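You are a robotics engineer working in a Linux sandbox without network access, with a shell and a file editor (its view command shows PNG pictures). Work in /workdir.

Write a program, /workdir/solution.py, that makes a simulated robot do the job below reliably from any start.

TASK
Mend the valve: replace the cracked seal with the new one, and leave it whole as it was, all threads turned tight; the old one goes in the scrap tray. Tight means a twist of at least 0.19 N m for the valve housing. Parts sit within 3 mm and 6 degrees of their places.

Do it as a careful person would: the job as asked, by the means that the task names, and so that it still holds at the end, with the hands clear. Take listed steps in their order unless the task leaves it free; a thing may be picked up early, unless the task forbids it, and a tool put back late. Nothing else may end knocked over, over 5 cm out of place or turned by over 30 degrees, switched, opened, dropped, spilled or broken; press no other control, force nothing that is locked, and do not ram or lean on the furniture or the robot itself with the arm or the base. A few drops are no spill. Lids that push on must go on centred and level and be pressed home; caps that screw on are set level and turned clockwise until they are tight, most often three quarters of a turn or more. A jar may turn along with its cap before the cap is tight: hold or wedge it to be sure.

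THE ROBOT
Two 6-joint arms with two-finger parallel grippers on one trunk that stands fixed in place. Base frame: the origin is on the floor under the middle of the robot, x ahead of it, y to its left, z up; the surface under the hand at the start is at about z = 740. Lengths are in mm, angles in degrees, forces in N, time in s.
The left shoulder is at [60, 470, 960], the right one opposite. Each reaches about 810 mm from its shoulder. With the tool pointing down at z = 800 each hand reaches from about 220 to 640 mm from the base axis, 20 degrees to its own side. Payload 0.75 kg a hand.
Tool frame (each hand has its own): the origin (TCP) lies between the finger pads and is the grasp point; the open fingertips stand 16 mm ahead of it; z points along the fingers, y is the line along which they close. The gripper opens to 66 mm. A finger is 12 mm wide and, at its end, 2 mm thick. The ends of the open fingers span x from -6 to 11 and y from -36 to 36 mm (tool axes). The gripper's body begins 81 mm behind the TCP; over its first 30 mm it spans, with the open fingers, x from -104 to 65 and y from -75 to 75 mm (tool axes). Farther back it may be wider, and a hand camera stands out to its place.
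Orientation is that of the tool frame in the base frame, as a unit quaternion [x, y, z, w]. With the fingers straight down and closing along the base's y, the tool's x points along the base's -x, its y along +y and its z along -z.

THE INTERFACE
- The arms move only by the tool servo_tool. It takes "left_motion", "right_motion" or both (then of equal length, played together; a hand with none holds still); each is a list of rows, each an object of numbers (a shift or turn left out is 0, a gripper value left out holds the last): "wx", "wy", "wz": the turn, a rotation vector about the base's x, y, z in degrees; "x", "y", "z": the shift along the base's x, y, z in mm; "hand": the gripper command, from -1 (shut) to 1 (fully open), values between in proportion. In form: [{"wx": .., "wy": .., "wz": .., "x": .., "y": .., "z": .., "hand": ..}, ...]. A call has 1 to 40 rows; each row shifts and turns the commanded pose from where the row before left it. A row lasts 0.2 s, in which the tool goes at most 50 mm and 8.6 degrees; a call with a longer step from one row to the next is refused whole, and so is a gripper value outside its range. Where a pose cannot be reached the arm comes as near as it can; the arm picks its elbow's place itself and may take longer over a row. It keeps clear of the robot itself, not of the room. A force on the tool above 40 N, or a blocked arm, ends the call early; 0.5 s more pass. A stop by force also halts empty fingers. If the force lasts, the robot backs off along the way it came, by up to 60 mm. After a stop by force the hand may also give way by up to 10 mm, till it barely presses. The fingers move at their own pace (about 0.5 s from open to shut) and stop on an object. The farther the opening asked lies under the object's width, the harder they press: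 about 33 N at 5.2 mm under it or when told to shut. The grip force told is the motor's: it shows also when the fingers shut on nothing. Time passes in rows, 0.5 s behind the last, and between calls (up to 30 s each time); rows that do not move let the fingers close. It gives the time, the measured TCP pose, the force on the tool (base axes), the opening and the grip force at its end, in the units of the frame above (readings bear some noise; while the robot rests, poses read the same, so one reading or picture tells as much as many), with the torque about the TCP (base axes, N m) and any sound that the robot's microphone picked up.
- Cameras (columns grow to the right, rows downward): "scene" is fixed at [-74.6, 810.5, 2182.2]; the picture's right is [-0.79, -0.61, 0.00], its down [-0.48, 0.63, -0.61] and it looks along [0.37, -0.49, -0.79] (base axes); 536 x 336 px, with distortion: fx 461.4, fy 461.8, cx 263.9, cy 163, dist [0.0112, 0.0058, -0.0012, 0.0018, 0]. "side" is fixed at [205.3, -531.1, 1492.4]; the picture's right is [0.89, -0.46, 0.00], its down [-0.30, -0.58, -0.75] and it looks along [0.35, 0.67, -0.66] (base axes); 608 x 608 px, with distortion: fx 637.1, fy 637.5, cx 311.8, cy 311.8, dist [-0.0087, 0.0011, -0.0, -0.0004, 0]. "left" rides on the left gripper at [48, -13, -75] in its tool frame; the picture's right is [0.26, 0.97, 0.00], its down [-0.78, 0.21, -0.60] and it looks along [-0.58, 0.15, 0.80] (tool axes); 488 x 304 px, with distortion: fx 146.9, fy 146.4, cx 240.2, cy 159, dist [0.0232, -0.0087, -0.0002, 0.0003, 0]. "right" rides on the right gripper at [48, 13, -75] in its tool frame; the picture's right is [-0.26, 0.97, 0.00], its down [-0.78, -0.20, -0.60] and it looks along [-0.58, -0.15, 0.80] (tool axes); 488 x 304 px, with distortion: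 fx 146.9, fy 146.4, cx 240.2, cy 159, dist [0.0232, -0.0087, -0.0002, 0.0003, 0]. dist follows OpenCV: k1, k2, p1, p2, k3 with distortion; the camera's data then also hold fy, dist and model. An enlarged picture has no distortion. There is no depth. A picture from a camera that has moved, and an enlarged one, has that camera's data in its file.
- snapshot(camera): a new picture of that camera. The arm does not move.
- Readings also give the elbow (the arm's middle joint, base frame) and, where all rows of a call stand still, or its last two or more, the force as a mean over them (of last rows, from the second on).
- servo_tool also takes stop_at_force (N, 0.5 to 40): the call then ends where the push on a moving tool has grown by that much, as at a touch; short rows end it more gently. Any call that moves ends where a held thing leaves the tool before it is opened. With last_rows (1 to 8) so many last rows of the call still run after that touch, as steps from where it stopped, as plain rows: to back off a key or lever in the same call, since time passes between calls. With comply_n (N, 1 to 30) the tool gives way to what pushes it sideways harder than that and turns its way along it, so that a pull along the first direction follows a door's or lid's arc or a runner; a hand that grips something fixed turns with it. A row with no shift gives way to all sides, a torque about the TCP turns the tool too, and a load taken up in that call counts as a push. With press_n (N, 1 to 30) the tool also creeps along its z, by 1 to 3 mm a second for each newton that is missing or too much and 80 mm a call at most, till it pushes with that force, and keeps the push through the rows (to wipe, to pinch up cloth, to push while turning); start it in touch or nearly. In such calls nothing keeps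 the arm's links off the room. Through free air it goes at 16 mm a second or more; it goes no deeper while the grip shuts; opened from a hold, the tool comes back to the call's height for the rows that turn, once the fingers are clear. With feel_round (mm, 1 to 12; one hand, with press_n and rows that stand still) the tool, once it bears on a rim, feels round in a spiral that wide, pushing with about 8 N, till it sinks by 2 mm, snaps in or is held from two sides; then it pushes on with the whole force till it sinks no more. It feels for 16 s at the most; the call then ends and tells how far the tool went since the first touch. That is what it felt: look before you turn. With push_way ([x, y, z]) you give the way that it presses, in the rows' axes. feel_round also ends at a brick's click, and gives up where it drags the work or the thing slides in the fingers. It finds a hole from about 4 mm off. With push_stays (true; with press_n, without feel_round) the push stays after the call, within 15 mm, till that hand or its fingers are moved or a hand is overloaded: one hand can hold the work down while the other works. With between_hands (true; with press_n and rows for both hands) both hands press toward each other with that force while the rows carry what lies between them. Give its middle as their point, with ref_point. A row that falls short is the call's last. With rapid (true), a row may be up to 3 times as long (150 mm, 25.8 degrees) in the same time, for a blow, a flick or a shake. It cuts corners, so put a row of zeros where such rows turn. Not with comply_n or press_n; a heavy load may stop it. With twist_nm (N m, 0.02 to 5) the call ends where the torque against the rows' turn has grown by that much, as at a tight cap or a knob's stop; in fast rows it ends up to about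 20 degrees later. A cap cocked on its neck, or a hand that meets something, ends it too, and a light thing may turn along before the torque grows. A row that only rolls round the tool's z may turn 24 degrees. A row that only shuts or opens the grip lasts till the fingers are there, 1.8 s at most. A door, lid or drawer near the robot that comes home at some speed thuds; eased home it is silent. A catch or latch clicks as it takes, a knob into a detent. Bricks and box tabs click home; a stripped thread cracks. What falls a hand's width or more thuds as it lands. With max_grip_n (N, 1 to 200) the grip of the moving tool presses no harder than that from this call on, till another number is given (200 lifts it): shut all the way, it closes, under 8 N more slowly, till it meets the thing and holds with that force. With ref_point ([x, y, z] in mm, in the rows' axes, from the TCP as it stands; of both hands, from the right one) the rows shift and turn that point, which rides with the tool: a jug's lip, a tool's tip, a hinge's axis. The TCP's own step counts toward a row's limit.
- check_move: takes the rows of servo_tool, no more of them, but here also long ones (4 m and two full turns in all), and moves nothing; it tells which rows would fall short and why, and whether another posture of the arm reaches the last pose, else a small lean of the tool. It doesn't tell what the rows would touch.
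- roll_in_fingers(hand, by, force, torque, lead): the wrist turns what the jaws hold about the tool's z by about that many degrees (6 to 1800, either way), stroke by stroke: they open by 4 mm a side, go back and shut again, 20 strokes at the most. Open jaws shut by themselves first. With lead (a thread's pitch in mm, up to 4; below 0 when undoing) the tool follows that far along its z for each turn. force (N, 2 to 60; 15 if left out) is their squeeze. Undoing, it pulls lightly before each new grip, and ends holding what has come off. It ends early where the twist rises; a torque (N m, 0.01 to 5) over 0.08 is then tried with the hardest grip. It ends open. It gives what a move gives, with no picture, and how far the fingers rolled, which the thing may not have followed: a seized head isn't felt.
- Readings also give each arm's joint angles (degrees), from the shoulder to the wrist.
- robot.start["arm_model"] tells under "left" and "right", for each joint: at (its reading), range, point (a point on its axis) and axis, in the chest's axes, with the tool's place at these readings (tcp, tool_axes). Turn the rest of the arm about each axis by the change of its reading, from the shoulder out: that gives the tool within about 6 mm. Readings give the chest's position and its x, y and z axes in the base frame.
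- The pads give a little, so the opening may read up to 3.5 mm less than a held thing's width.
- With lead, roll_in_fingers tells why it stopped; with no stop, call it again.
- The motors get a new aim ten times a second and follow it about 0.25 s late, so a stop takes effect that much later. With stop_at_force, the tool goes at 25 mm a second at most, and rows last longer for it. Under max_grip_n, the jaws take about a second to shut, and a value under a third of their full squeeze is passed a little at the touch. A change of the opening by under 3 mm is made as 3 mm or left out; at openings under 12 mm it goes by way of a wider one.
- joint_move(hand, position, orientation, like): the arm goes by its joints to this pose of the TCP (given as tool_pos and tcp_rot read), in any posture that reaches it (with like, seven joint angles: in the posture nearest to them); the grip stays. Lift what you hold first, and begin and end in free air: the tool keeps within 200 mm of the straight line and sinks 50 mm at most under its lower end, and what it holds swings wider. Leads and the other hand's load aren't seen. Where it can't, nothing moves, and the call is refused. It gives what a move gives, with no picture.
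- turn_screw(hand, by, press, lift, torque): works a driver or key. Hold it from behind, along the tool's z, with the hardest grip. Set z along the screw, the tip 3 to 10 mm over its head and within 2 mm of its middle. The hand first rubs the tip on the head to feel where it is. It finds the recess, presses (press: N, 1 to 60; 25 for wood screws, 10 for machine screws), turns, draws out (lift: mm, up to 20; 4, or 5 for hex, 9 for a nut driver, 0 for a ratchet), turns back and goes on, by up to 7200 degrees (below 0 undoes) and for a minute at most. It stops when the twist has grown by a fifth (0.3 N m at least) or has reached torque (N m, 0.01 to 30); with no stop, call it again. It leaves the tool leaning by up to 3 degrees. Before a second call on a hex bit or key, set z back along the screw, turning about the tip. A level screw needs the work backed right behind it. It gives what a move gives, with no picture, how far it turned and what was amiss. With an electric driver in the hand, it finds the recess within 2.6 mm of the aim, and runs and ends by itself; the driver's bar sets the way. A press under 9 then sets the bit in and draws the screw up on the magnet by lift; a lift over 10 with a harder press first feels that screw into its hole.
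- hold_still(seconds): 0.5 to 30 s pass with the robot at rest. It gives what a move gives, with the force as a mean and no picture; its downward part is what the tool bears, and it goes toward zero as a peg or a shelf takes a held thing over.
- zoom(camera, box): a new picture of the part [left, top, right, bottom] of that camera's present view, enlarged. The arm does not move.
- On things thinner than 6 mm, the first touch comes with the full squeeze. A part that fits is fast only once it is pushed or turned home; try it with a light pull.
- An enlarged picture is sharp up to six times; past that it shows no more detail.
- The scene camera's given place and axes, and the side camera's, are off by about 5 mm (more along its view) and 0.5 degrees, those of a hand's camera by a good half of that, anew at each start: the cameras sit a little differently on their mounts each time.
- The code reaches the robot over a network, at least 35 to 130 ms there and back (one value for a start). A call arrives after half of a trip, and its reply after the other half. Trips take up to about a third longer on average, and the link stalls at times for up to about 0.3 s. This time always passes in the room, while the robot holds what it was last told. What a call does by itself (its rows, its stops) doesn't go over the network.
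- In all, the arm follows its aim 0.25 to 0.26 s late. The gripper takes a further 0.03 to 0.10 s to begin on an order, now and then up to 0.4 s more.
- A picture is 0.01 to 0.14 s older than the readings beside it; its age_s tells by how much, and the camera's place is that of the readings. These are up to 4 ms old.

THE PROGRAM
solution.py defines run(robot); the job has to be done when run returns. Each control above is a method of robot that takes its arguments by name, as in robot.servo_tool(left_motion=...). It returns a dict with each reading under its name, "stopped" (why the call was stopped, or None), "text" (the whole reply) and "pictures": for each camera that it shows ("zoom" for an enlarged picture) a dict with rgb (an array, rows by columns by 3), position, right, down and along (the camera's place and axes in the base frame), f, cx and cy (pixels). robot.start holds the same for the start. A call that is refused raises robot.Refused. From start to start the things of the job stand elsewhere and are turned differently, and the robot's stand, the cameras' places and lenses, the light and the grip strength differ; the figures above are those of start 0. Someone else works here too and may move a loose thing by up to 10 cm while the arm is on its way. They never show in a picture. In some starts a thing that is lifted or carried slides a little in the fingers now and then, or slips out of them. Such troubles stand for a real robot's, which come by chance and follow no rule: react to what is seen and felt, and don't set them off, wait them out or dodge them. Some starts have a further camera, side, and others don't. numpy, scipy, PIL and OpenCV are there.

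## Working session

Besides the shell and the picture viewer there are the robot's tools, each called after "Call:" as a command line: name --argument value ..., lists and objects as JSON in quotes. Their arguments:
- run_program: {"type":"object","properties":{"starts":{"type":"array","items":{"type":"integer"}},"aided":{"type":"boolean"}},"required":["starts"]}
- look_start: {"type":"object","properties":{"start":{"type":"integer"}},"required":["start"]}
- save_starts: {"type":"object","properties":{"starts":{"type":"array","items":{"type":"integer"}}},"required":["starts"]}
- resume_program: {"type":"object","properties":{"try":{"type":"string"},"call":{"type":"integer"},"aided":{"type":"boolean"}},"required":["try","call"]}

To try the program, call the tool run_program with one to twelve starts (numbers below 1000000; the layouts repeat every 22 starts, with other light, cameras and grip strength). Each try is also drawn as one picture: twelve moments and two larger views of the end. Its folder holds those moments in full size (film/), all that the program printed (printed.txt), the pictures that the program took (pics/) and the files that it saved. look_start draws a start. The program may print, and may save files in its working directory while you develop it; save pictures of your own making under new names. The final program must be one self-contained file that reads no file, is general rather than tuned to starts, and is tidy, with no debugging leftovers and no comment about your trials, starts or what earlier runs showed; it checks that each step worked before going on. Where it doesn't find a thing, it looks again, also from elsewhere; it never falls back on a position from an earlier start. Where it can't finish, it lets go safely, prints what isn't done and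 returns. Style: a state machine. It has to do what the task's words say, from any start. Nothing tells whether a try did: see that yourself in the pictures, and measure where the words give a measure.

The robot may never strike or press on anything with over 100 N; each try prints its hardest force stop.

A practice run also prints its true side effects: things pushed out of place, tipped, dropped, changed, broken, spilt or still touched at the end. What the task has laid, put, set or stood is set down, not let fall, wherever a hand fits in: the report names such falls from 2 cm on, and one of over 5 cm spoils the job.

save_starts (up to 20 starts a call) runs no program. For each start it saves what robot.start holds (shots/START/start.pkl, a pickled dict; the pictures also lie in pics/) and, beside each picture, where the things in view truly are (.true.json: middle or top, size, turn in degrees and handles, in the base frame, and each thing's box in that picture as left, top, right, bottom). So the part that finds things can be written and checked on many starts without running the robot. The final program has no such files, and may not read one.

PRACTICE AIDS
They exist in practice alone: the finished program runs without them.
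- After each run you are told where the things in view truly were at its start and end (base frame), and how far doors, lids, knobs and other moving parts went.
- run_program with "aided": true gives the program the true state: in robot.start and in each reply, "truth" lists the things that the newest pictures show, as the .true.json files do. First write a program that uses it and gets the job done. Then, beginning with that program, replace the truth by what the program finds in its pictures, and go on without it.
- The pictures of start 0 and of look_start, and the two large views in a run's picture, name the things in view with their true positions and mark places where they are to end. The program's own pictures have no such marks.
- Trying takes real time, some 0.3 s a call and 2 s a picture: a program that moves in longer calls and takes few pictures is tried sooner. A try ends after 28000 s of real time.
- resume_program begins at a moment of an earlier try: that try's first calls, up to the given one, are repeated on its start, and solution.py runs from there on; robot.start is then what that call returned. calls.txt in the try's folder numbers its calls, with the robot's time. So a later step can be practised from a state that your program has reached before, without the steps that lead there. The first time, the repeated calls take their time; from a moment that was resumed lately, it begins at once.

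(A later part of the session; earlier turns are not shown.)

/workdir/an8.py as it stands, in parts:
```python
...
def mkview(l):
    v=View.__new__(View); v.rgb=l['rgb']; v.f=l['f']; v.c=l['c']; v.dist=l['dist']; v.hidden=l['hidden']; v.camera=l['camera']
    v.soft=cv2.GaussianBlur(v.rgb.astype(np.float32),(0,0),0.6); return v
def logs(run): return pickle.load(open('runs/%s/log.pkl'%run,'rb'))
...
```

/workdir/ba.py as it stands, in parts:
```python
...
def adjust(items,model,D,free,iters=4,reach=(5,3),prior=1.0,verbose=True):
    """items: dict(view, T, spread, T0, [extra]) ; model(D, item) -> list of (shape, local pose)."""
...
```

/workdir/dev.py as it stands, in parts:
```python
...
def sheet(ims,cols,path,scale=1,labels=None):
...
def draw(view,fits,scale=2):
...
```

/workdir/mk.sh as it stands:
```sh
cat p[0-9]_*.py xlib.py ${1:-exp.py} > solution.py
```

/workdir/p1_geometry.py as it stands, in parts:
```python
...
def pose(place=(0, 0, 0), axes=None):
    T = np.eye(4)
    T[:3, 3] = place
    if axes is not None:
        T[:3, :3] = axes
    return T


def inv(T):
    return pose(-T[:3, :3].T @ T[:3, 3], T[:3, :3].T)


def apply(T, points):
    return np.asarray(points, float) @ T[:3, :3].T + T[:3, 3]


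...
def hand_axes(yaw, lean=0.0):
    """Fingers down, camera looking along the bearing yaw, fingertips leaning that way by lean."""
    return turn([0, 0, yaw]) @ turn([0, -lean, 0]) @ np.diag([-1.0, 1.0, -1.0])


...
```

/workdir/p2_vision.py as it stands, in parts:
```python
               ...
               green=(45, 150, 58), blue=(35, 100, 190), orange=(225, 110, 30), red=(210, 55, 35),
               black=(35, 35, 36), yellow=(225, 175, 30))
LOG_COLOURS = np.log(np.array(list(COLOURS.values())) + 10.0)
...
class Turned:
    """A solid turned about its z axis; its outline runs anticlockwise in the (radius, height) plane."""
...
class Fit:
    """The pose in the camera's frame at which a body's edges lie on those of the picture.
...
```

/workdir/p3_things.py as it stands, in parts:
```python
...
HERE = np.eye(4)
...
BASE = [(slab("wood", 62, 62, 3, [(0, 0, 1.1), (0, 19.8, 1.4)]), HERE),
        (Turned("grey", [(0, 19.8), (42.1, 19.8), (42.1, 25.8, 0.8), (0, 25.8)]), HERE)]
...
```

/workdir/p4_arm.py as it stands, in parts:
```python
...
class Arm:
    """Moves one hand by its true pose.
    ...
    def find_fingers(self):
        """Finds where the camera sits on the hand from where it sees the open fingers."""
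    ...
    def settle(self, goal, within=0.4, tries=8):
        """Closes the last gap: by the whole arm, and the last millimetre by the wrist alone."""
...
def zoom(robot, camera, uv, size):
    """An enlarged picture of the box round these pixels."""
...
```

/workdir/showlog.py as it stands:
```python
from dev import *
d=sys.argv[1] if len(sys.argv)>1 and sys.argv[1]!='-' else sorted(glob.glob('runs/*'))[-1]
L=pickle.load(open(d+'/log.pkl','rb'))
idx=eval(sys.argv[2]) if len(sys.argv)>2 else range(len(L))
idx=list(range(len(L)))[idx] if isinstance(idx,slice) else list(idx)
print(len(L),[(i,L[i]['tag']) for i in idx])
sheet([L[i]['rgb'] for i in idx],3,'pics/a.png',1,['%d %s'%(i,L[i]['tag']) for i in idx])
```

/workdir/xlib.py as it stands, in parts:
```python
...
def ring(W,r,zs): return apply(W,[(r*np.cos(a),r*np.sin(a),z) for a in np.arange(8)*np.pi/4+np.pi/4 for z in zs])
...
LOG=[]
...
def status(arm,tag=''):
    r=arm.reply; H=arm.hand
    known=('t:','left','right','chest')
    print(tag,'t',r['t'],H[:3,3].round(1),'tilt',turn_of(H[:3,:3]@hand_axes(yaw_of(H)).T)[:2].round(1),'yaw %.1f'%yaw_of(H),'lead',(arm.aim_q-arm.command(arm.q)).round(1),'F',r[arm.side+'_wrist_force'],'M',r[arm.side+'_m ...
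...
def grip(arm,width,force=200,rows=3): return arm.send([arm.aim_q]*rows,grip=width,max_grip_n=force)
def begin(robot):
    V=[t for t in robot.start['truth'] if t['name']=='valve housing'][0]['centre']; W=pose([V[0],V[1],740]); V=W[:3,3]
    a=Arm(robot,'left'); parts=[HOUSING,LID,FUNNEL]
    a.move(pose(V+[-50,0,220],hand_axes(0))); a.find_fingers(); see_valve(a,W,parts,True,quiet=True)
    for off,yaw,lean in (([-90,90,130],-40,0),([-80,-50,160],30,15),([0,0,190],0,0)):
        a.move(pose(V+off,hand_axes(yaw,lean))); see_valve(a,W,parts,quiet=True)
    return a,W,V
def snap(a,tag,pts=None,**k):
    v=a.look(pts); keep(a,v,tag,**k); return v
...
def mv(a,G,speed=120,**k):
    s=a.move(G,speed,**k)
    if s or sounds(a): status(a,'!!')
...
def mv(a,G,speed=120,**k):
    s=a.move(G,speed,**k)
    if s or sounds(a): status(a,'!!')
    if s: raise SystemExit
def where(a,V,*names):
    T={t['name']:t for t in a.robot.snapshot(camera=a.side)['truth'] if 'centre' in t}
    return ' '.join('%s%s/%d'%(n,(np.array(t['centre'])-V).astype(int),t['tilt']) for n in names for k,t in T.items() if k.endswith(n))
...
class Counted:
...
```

```bash
cd /workdir && python showlog.py - && python - <<'E'
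from dev import *
S=pickle.load(open('runs/033_start1/sent.pkl','rb'))
tau=np.array([np.degrees(s['J'][:3]).T@s['F1']/1000+s['J'][3:].T@s['M'] for s in S]); d=np.radians([s['q']-s['aim'] for s in S])
for j in range(6):
    A=np.c_[d[:,j],np.ones(len(d))]; c=np.linalg.lstsq(A,tau[:,j],rcond=None)[0]; print(j,c,np.std(A@c-tau[:,j]).round(3),np.ptp(tau[:,j]).round(2))
for s,t in zip(S[-14:],tau[-14:]): print((s['q']-s['aim']).round(2),t.round(2))
E
```

```text
3 [(0, 'held'), (1, 'held'), (2, 'end')]
0 [21.49 -0.02] 0.41 1.57
1 [150.54   0.58] 1.146 11.92
2 [442.13  -9.21] 1.568 10.8
3 [11.2  -0.05] 0.087 0.51
4 [24.27  0.03] 0.728 4.57
5 [-1.81  0.  ] 0.032 0.16
[ 0.43 -0.41  1.4   1.06 -0.35 -0.63] [ 0.27  0.5  -0.2   0.19 -0.49  0.01]
[ 0.5  -1.5   0.99  1.01 -0.2  -0.38] [ 0.02 -1.64 -1.24  0.06  0.    0.04]
[ 0.49 -1.54  0.98  1.01 -0.14 -0.39] [-0.   -2.56 -1.74  0.06  0.21  0.06]
[ 0.51 -1.75  0.76  1.02 -0.   -0.45] [ 0.21 -4.51 -3.45  0.1   0.08  0.04]
[ 0.5  -2.04  0.81  0.98  0.05 -0.44] [ 0.08 -5.06 -4.33 -0.04 -0.26  0.01]
[ 0.5  -2.28  0.78  0.99  0.06 -0.44] [ 0.56 -5.13 -3.34  0.14  0.36 -0.03]
[ 0.52 -2.39  0.71  1.03 -0.04 -0.45] [ 0.78 -6.4  -5.19  0.23 -0.24  0.02]
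[ 0.57 -2.63  0.6   1.11 -0.01 -0.44] [ 1.08 -7.2  -5.48  0.32 -0.11 -0.06]
[ 0.63 -2.87  0.61  1.07 -0.   -0.36] [ 0.66 -7.76 -5.77  0.16 -0.07  0.01]
[ 0.73 -3.13  0.5   1.09  0.1  -0.21] [ 0.58 -7.8  -5.32  0.14  0.23 -0.01]
[ 0.85 -3.3   0.46  1.11 -0.01 -0.27] [ 1.16 -9.01 -6.68  0.33 -0.18 -0.02]
[ 0.85 -3.54  0.42  1.15  0.02 -0.28] [ 0.87 -9.47 -6.88  0.21 -0.24  0.02]
[ 0.88 -3.8   0.35  1.09 -0.03 -0.2 ] [ 0.84 -9.71 -6.75  0.26 -0.07  0.1 ]
[ 0.86 -3.99  0.24  1.2  -0.06 -0.3 ] [ 1.   -9.8  -5.63  0.2   0.65  0.03]
```

View /workdir/pics/a.png

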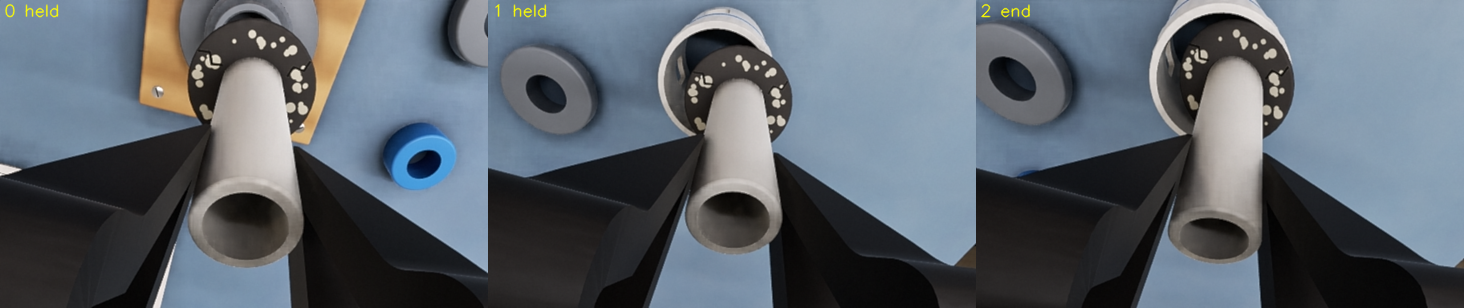

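```bash
cd /workdir && cat > exp.py <<'E'
def run(robot):
    a,W,V=begin(Counted(robot))
    N=np.array([368,131,740.]); at=lambda off,yaw=0,lean=0: pose(N+off,hand_axes(yaw,lean))
    def views(tag,P):
        for off,yaw,lean in (([-30,60,45],-50,20),([-20,0,90],-20,0),([-40,-40,40],20,15)):
            mv(a,pose(P+off+[0,0,60],hand_axes(yaw,lean))); mv(a,pose(P+off,hand_axes(yaw,lean))); snap(a,tag,ring(pose(P),42,[0,30]),W=pose(P))
        mv(a,pose(P+[0,0,90],hand_axes(-20)))
    mv(a,at([0,0,200],-20)); views('stand',N)
    a.settle(at([0,0,40],-20)); snap(a,'above',ring(pose(N),42,[0,30]),W=pose(N)); mv(a,at([0,0,18],-20),30); grip(a,0,10,8); status(a,'seal')
    mv(a,at([0,0,60],-20),30); print(where(a,N,'new seal','stand')); snap(a,'held',apply(a.hand,ring(HERE,30,[-6,0])))
    mv(a,at([0,100,60],-20)); mv(a,at([0,100,10],-20)); mv(a,at([0,100,-2],-20),20,free=False); grip(a,66); mv(a,at([0,100,90],-20)); print(where(a,N,'new seal','stand'))
    views('flat',N+[0,100,0]); views('empty',N)
    mv(a,pose(V+[-100,0,250],hand_axes(0)))
    b=Arm(robot,'right'); T=V+[0,-490,0]
    mv(b,pose(T+[-60,0,180],hand_axes(0))); print(b.find_fingers())
    for off,yaw,lean in (([-60,0,180],0,0),([-80,-60,90],35,15),([-60,60,90],-30,15),([0,0,100],0,0)):
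        mv(b,pose(T+off,hand_axes(yaw,lean))); snap(b,'tray',ring(pose(T),95,[0,25]),W=pose(T))
    mv(b,pose([420,-60,850],hand_axes(30,45))); mv(a,pose([420,150,900],hand_axes(-30,0)))
    for c,box in (('side',[150,100,500,450]),('scene',[200,120,360,260])):
        try: r=robot.zoom(camera=c,box=box); LOG.append(dict(tag=c,rgb=r['pictures']['zoom']['rgb']))
        except robot.Refused: pass
    snap(a,'other'); snap(b,'other')
E
sh mk.sh
```

```text
(no output)
```

Call:
run_program --starts '[3]' --aided true

```text
start 3: the program ran to its end; ended at 155 s after 77 calls; force stops 0; side effects: none; picture: runs/034_start3/film.png
truly, at the start (base frame, mm): valve piston middle [520.0, 310.0, 822.0], turned -90.0 degrees; new seal middle [368.0, 131.0, 762.0], turned -86.0 degrees; backing collar middle [520.0, 310.0, 799.0], turned -90.0 degrees; valve housing middle [520.0, 310.0, 804.0], turned -90.0 degrees; housing lid middle [520.0, 310.0, 845.0], turned -90.0 degrees; overflow funnel middle [520.0, 310.0, 884.0], turned -90.0 degrees; cracked seal middle [520.0, 310.0, 789.0], turned -90.0 degrees; scrap top [520.0, -180.0, 744.0], turned -90.0 degrees; seal stand middle [368.0, 131.0, 753.0], turned -86.0 degrees; scrap tray middle [520.0, -180.0, 752.0], turned -90.0 degrees
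truly, at the end (base frame, mm): valve piston middle [520.0, 310.0, 822.0], turned -90.0 degrees; new seal middle [367.0, 236.0, 742.0], turned -86.0 degrees; backing collar middle [520.0, 310.0, 799.0], turned -90.0 degrees; valve housing middle [520.0, 310.0, 804.0], turned -90.0 degrees; housing lid middle [520.0, 310.0, 845.0], turned -90.0 degrees; overflow funnel middle [520.0, 310.0, 884.0], turned -90.0 degrees; cracked seal middle [520.0, 310.0, 789.0], turned -90.0 degrees; scrap top [520.0, -180.0, 744.0], turned -90.0 degrees; seal stand middle [368.0, 131.0, 753.0], turned -86.0 degrees; scrap tray middle [520.0, -180.0, 752.0], turned -90.0 degrees; leaflet middle [758.0, 148.0, 873.0], turned -97.0 degrees
seal t 64.5 [367.3 130.5 759.8] tilt [-0.5  0.2] yaw -21.0 lead [ 0.1  0.2 -0.3 -0.5  0.2  1.3] F [0.6, -0.4, 0.1] M [-0.23, -0.17, -0.02] w 49.1 8.8  
new seal[-1  0 60]/0 stand[ 0  0 13]/0
new seal[ -1 105   2]/0 stand[ 0  0 13]/0
True
```

```bash
cd /workdir && python showlog.py - "[4,5,6,8,9,11,12,13,14,15,16,18]"
```

```text
23 [(4, 'stand'), (5, 'stand'), (6, 'stand'), (8, 'held'), (9, 'flat'), (11, 'flat'), (12, 'empty'), (13, 'empty'), (14, 'empty'), (15, 'tray'), (16, 'tray'), (18, 'tray')]
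```

View /workdir/pics/a.png

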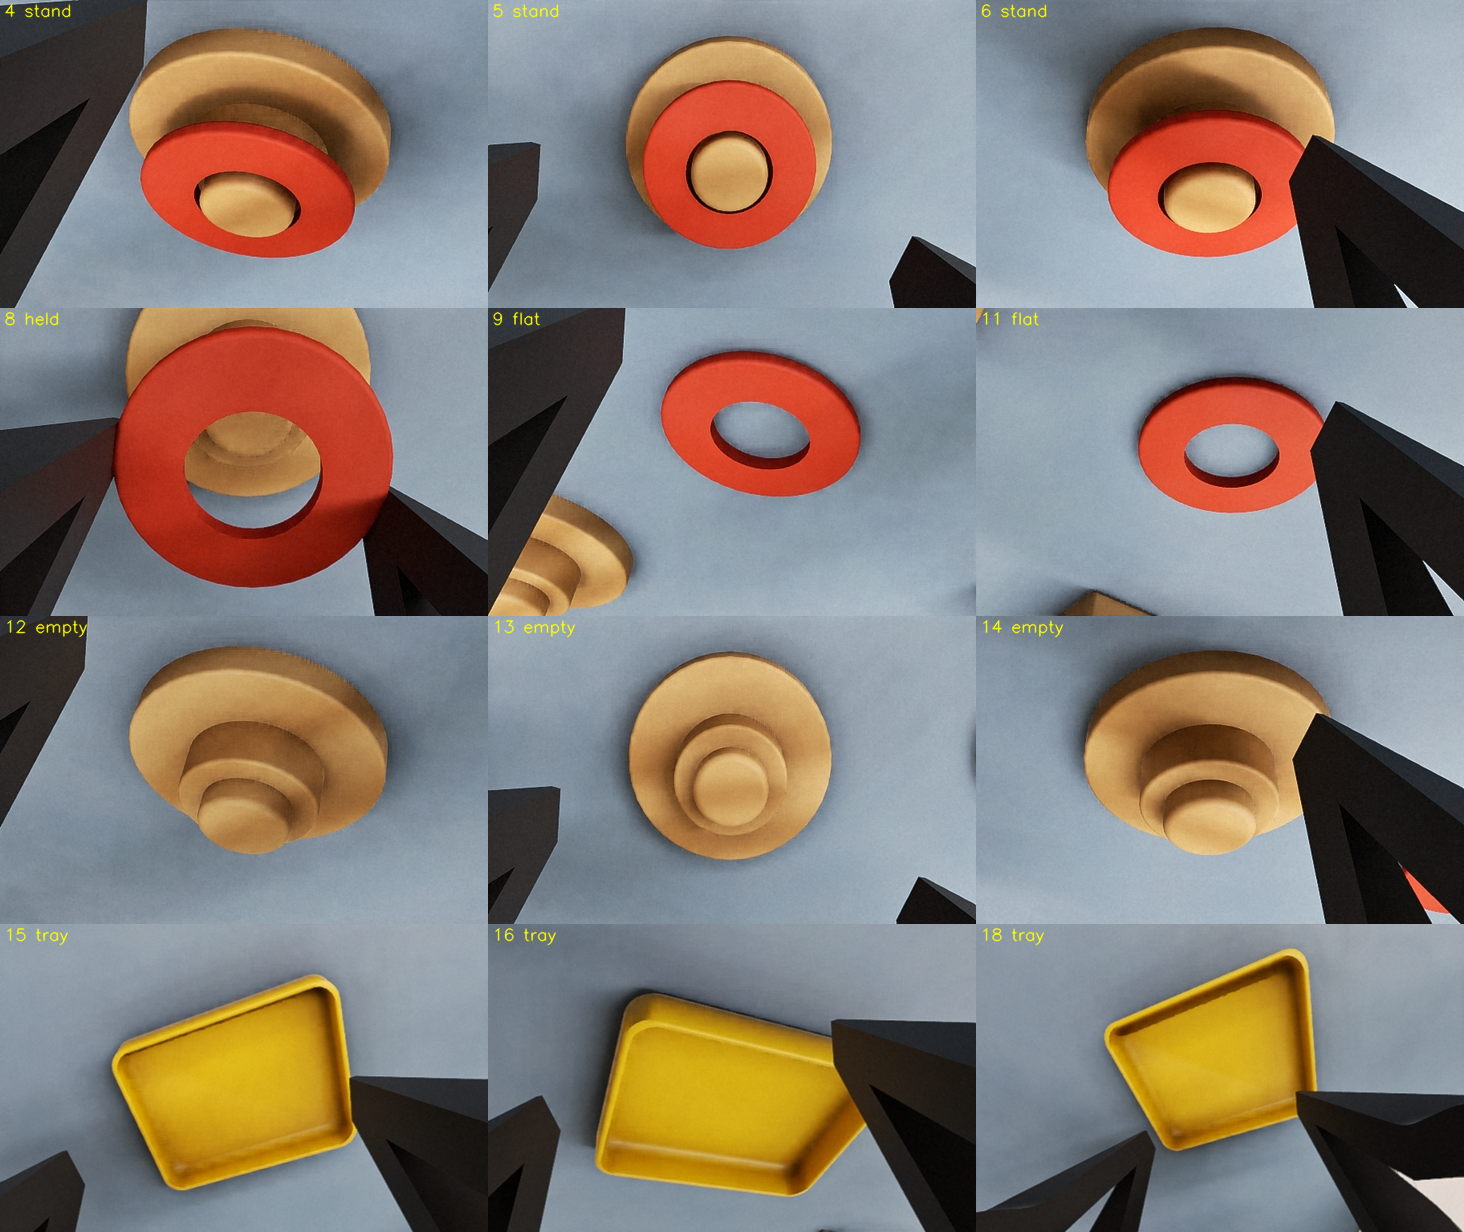

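```bash
cd /workdir && python - <<'E'
from dev import *
L=pickle.load(open('runs/034_start3/log.pkl','rb'))
print([l['tag'] for l in L[19:]])
sheet([l['rgb'] for l in L[19:]],2,'pics/a.png',1.2)
E
```

```text
['side', 'scene', 'other', 'other']
```

View /workdir/pics/a.png

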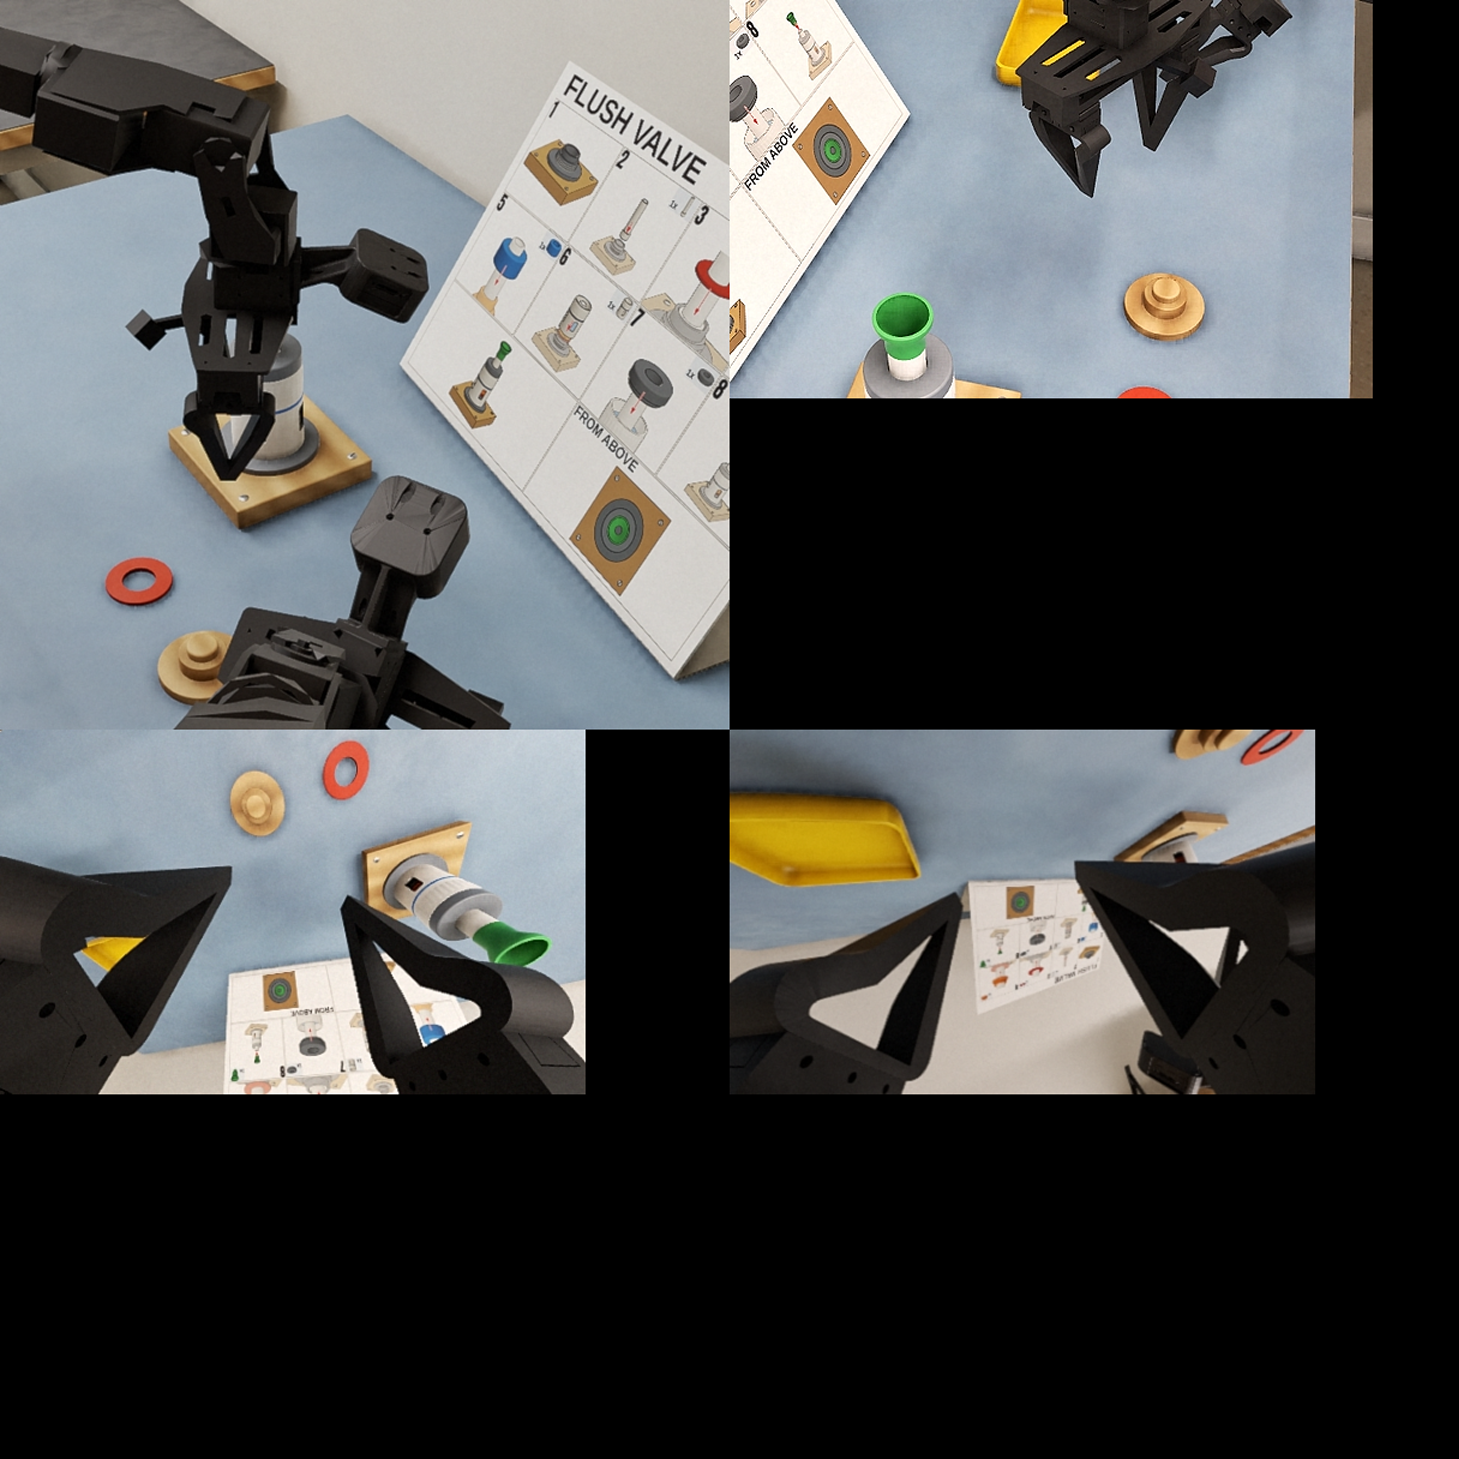

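```bash
cd /workdir && sed -i 's/black=(35, 35, 36), yellow=(225, 175, 30))/black=(35, 35, 36), yellow=(225, 175, 30), shade=(95, 90, 82))/' p2_vision.py && cat > an10.py <<'E'
from an8 import *
def tube(D): return [(Turned('white',[(0,47),(D['rt'],47),(D['rt'],D['zt'],D['ct']),(0,D['zt'])]),HERE),(Turned('shade',[(0,D['zt']),(D['bore'],D['zt']),(D['bore'],D['zt']+.02),(0,D['zt']+.02)]),HERE)]
def neck(): return [BASE[0],(Turned('grey',[(0,19.8),(42.1,19.8),(42.1,25.8,.8),(25.7,25.8),(25.7,35),(20.5,35),(20.5,47,.8),(16.5,47),(16.5,29),(0,29)]),HERE)]
def seal(D,c='black'): return Turned(c,[(D['hs'],0),(D['rs'],0,D['cs']),(D['rs'],4,D['cs']),(D['hs'],4)])
def collar(D): return Turned('orange',[(D['hc'],0),(D['rc'],0,.6),(D['rc'],D['zc'],.8),(D['nc'],D['zc']),(D['nc'],16,D['cc']),(D['hc'],16)])
def flo(D): return Turned('blue',[(D['hf'],0),(D['rf'],0,D['cf']),(D['rf'],24,D['cf']),(D['hf'],24)])
D=dict(rt=12.6,zt=135,ct=1.2,bore=9,hs=12.5,rs=25,cs=1,hc=13,rc=22,zc=5,nc=17,cc=1,hf=13,rf=24,cf=2.5)
def stack(D,m):
    sh=neck()+[(s,m['P']@T) for s,T in tube(D)]+[(seal(D),m['P']@pose([0,0,47]))]
    if m['n']>1: sh.append((collar(D),m['Pc']@pose([0,0,51])))
    if m['n']>2: sh.append((flo(D),m['Pf']@pose([0,0,67])))
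    return sh
if __name__=='__main__':
  for run,idx,n in (('028_start1',[5,7,9,11],1),('026_start1',[22,23,24,25,26,27],2),('021_start1',range(17,25),3)):
    L=logs(run); items=[]
    for i in idx:
        v=mkview(L[i]); T=inv(v.camera)@L[i]['W']
        if L[i]['tag'].endswith('_z'): T=items[-1]['T']; sp=[.2,.2,.2,.05,.05,.05]
        else: T=Fit(v,neck(),T,[5,5,5,1.5,1.5,1.5],[(s,T@X) for s,X in stack(D,dict(n=n,P=HERE,Pc=HERE,Pf=HERE))[2:]],(10,6,4,3)).T; sp=[.5,.5,.5,.1,.1,.1]
        items.append(dict(view=v,T=T,T0=T,spread=sp,n=n))
    E=dict(D,px=0,py=0,cx=0,cy=0,fx=0,fy=0)
    def model(E,m): return stack(E,dict(n=n,P=pose([E['px'],E['py'],0]),Pc=pose([E['cx'],E['cy'],0]),Pf=pose([E['fx'],E['fy'],0])))
    free=['px','py','rt','zt','bore','ct']+{1:['rs','cs'],2:['cx','cy','rc','zc','nc','cc'],3:['cx','cy','fx','fy','rf','cf']}[n]
    adjust(items,model,E,free,iters=4,reach=(5,3),verbose=False); adjust(items,model,E,free,iters=1,reach=(3,))
    if n==2: sheet([draw(m['view'],m['fit']) for m in items],2,'pics/a.png',.8)
E
python an10.py
```

```text
0 [0.92 0.24] {'px': 0.44, 'py': 0.26, 'rt': 12.17, 'zt': 134.99, 'bore': 8.87, 'ct': 1.34, 'rs': 25.21, 'cs': 1.26}
0 [0.92 0.3 ] {'px': -0.83, 'py': -0.08, 'rt': 12.14, 'zt': 134.84, 'bore': 8.91, 'ct': 1.17, 'cx': -0.98, 'cy': -0.31, 'rc': 22.24, 'zc': 3.28, 'nc': 16.97, 'cc': 0.72}
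0 [0.94 0.3 ] {'px': -0.29, 'py': 0.83, 'rt': 12.13, 'zt': 135.24, 'bore': 8.9, 'ct': 1.19, 'cx': -0.55, 'cy': 1.1, 'fx': -0.25, 'fy': 1.71, 'rf': 23.99, 'cf': 1.86}
```

View /workdir/pics/a.png

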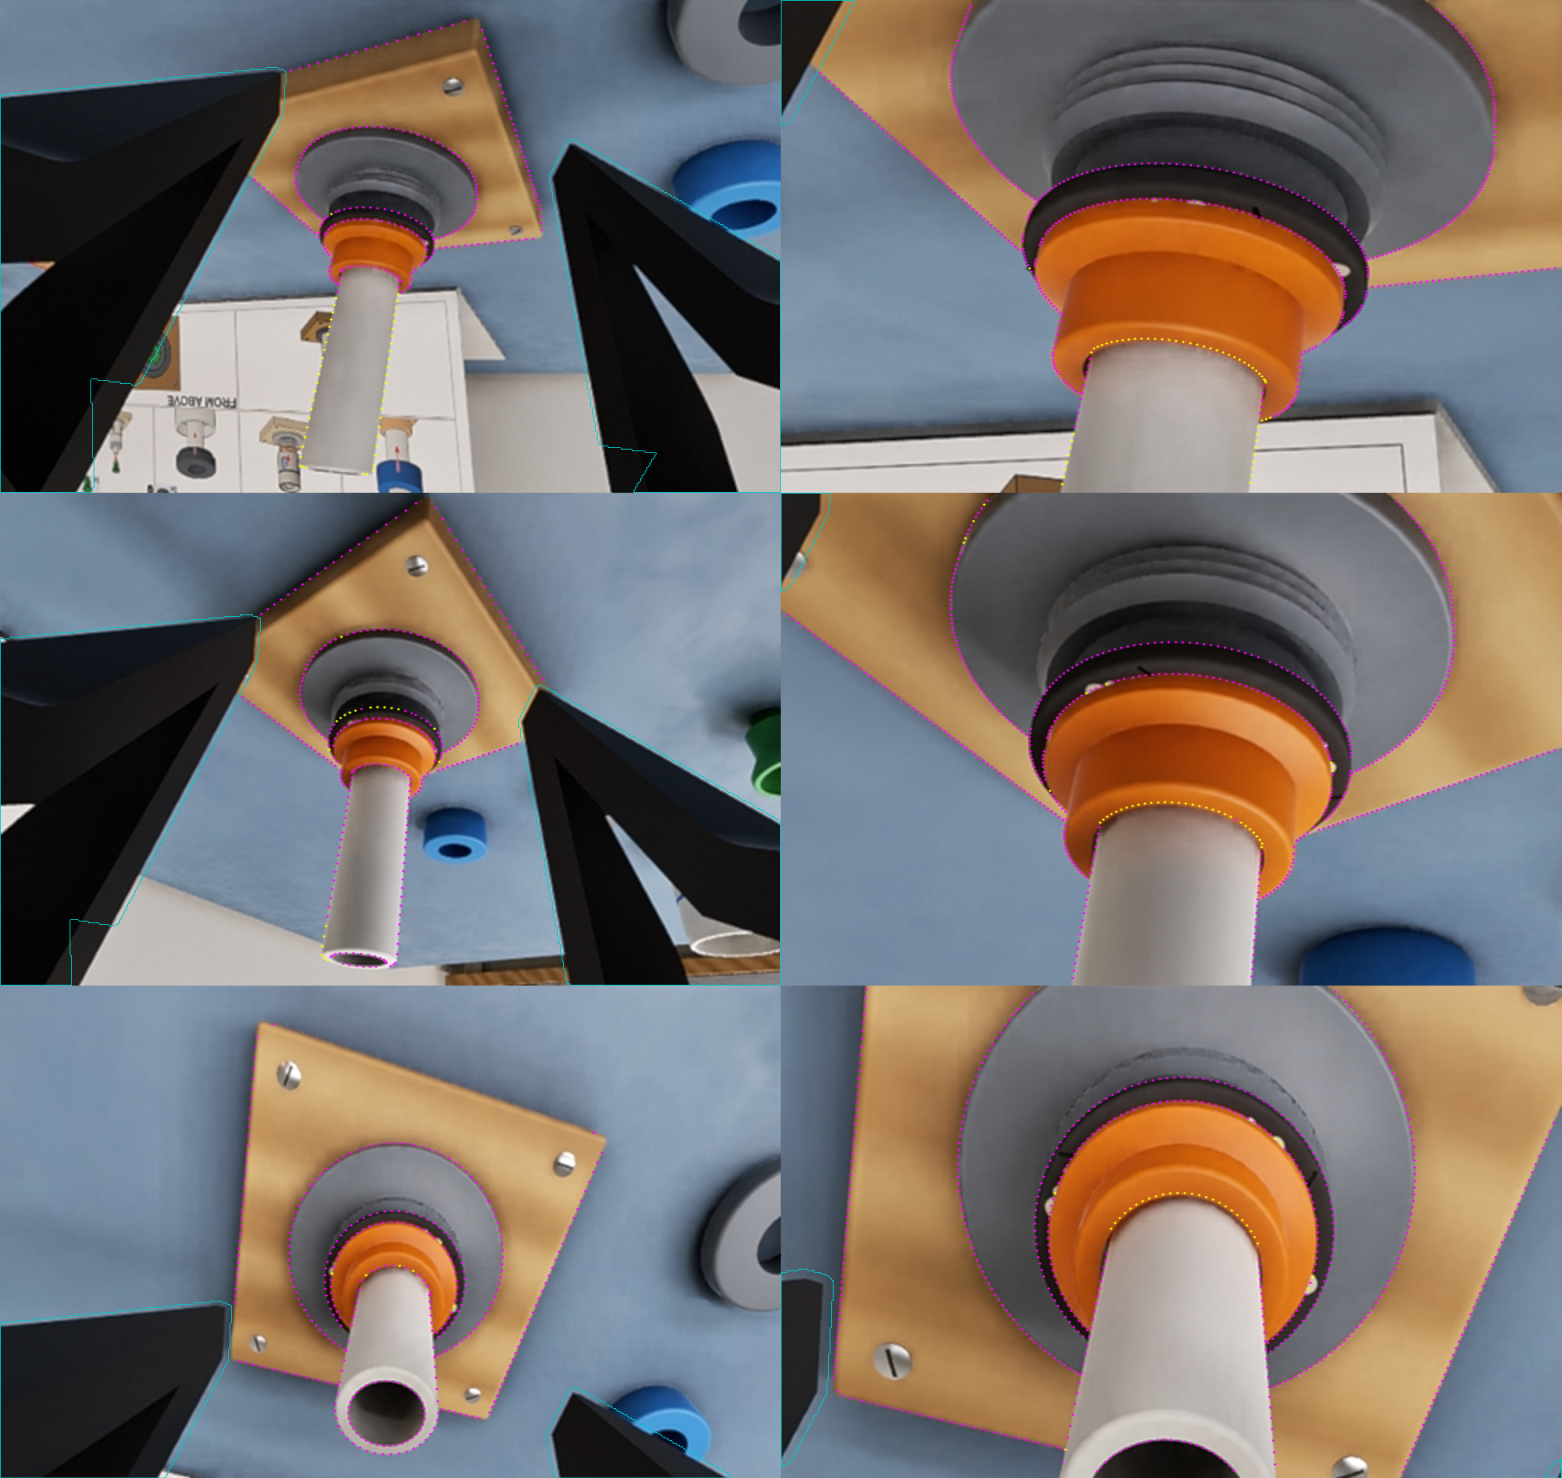

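```bash
cd /workdir && cat > an11.py <<'E'
from an10 import *
def tags(run): return [(i,l['tag']) for i,l in enumerate(logs(run))]
def items_for(spec,model,D,held_z=None):
    out=[]
    for run,i in spec:
        l=logs(run)[i]; v=mkview(l)
        if 'held' in l['tag']: T=inv(l['eye'])@pose([0,0,held_z],np.diag([-1.,1,-1])); sp=[3,3,3,2,2,.01]
        else: T=inv(v.camera)@(pose(l['P']) if 'P' in l else l['W']); sp=[5,5,2,.5,.5,.01]
        m=dict(view=v); T=Fit(v,model(D,m),T,sp,(),(35,25,16,10,6,4)).T
        m.update(T=T,T0=T,spread=[2,2,2,.5,.5,.01] if 'held' not in l['tag'] else [2,2,2,2,2,.01]); out.append(m)
    return out
def go(name,spec,model,D,free,held_z=None):
    it=items_for(spec,model,D,held_z); adjust(it,model,D,free,4,(6,4,3),verbose=False); print(name,end=' '); adjust(it,model,D,free,1,(3,))
    return [draw(m['view'],m['fit'],1) for m in it]
ims=[]
R='034_start3'
ims+=go('seal',[(R,8),(R,9),(R,10),(R,11)],lambda D,m:[(seal(D,'red'),HERE)],dict(D),['hs','cs'],0)[:2]
def stand(D,m): return [(Turned('wood',[(0,0),(32,0,D['c']),(32,D['z1'],D['c']),(D['r2'],D['z1']),(D['r2'],20,D['c']),(D['r3'],20),(D['r3'],27,D['c3']),(0,27)]),HERE)]
S=dict(D,c=1,z1=8,r2=17,r3=11,c3=1.5,hs=12.4)
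ims+=go('stand',[(R,4),(R,5),(R,6),(R,7)],lambda D,m:stand(D,m)+[(seal(D,'red'),pose([0,0,20]))],S,['c','z1','r3','c3','rs'])[:1]
ims+=go('float',[('026_start1',19),('026_start1',20),('026_start1',21)],lambda D,m:[(flo(D),HERE)],dict(D,cf=1.9),['hf','cf'],9)[:2]
ims+=go('collar',[('028_start1',2),('028_start1',3),('028_start1',4)],lambda D,m:[(collar(D),HERE)],dict(D,zc=3.2,cc=.8,rc=22.1),['hc','nc','cc','zc'],8)[:2]
print(tags('026_start1')[:17])
def lid(D,m): return [(Turned('grey',[(D['h'],0),(D['s'],0),(D['s'],6),(29.4,6,D['c0']),(29.4,18,D['c']),(D['h'],18)]),HERE)]
ims+=go('lid',[('026_start1',9),('026_start1',10),('026_start1',11)],lid,dict(h=13.5,s=25.5,c0=1,c=2),['h','c','c0'],9)[:2]
def fun(D,m): return [(Turned('green',[(0,0),(9,0),(9,10),(D['r'],10),(D['r'],D['z1']),(19,D['z2']),(19,38,D['c']),(0,38)]),HERE)]
ims+=go('funnel',[('026_start1',5),('026_start1',6),('026_start1',7)],fun,dict(r=12.2,z1=25,z2=34.2,c=.8),['c'],24)
sheet(ims,3,'pics/a.png')
E
python an11.py
```

```text
seal 0 [0.99 0.17] {'hs': 12.56, 'cs': 1.04}
stand 0 [0.89 0.23] {'c': -0.96, 'z1': 7.22, 'r3': 11.07, 'c3': 1.98, 'rs': 25.04}
float 0 [0.84 0.25] {'hf': 12.78, 'cf': 2.13}
collar 0 [0.9  0.24] {'hc': 12.81, 'nc': 17.29, 'cc': 1.74, 'zc': 3.6}
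[(0, 'valve'), (1, 'valve'), (2, 'valve'), (3, 'valve'), (4, 'valve'), (5, 'funnel_held'), (6, 'funnel'), (7, 'funnel'), (8, 'valve'), (9, 'lid_held'), (10, 'lid'), (11, 'lid'), (12, 'valve'), (13, 'valve'), (14, 'housing_held'), (15, 'housing'), (16, 'housing')]
lid 0 [0.63 0.33] {'h': 13.24, 'c': 2.26, 'c0': 4.9}
funnel 0 [0.64 0.43] {'c': -0.82}
```

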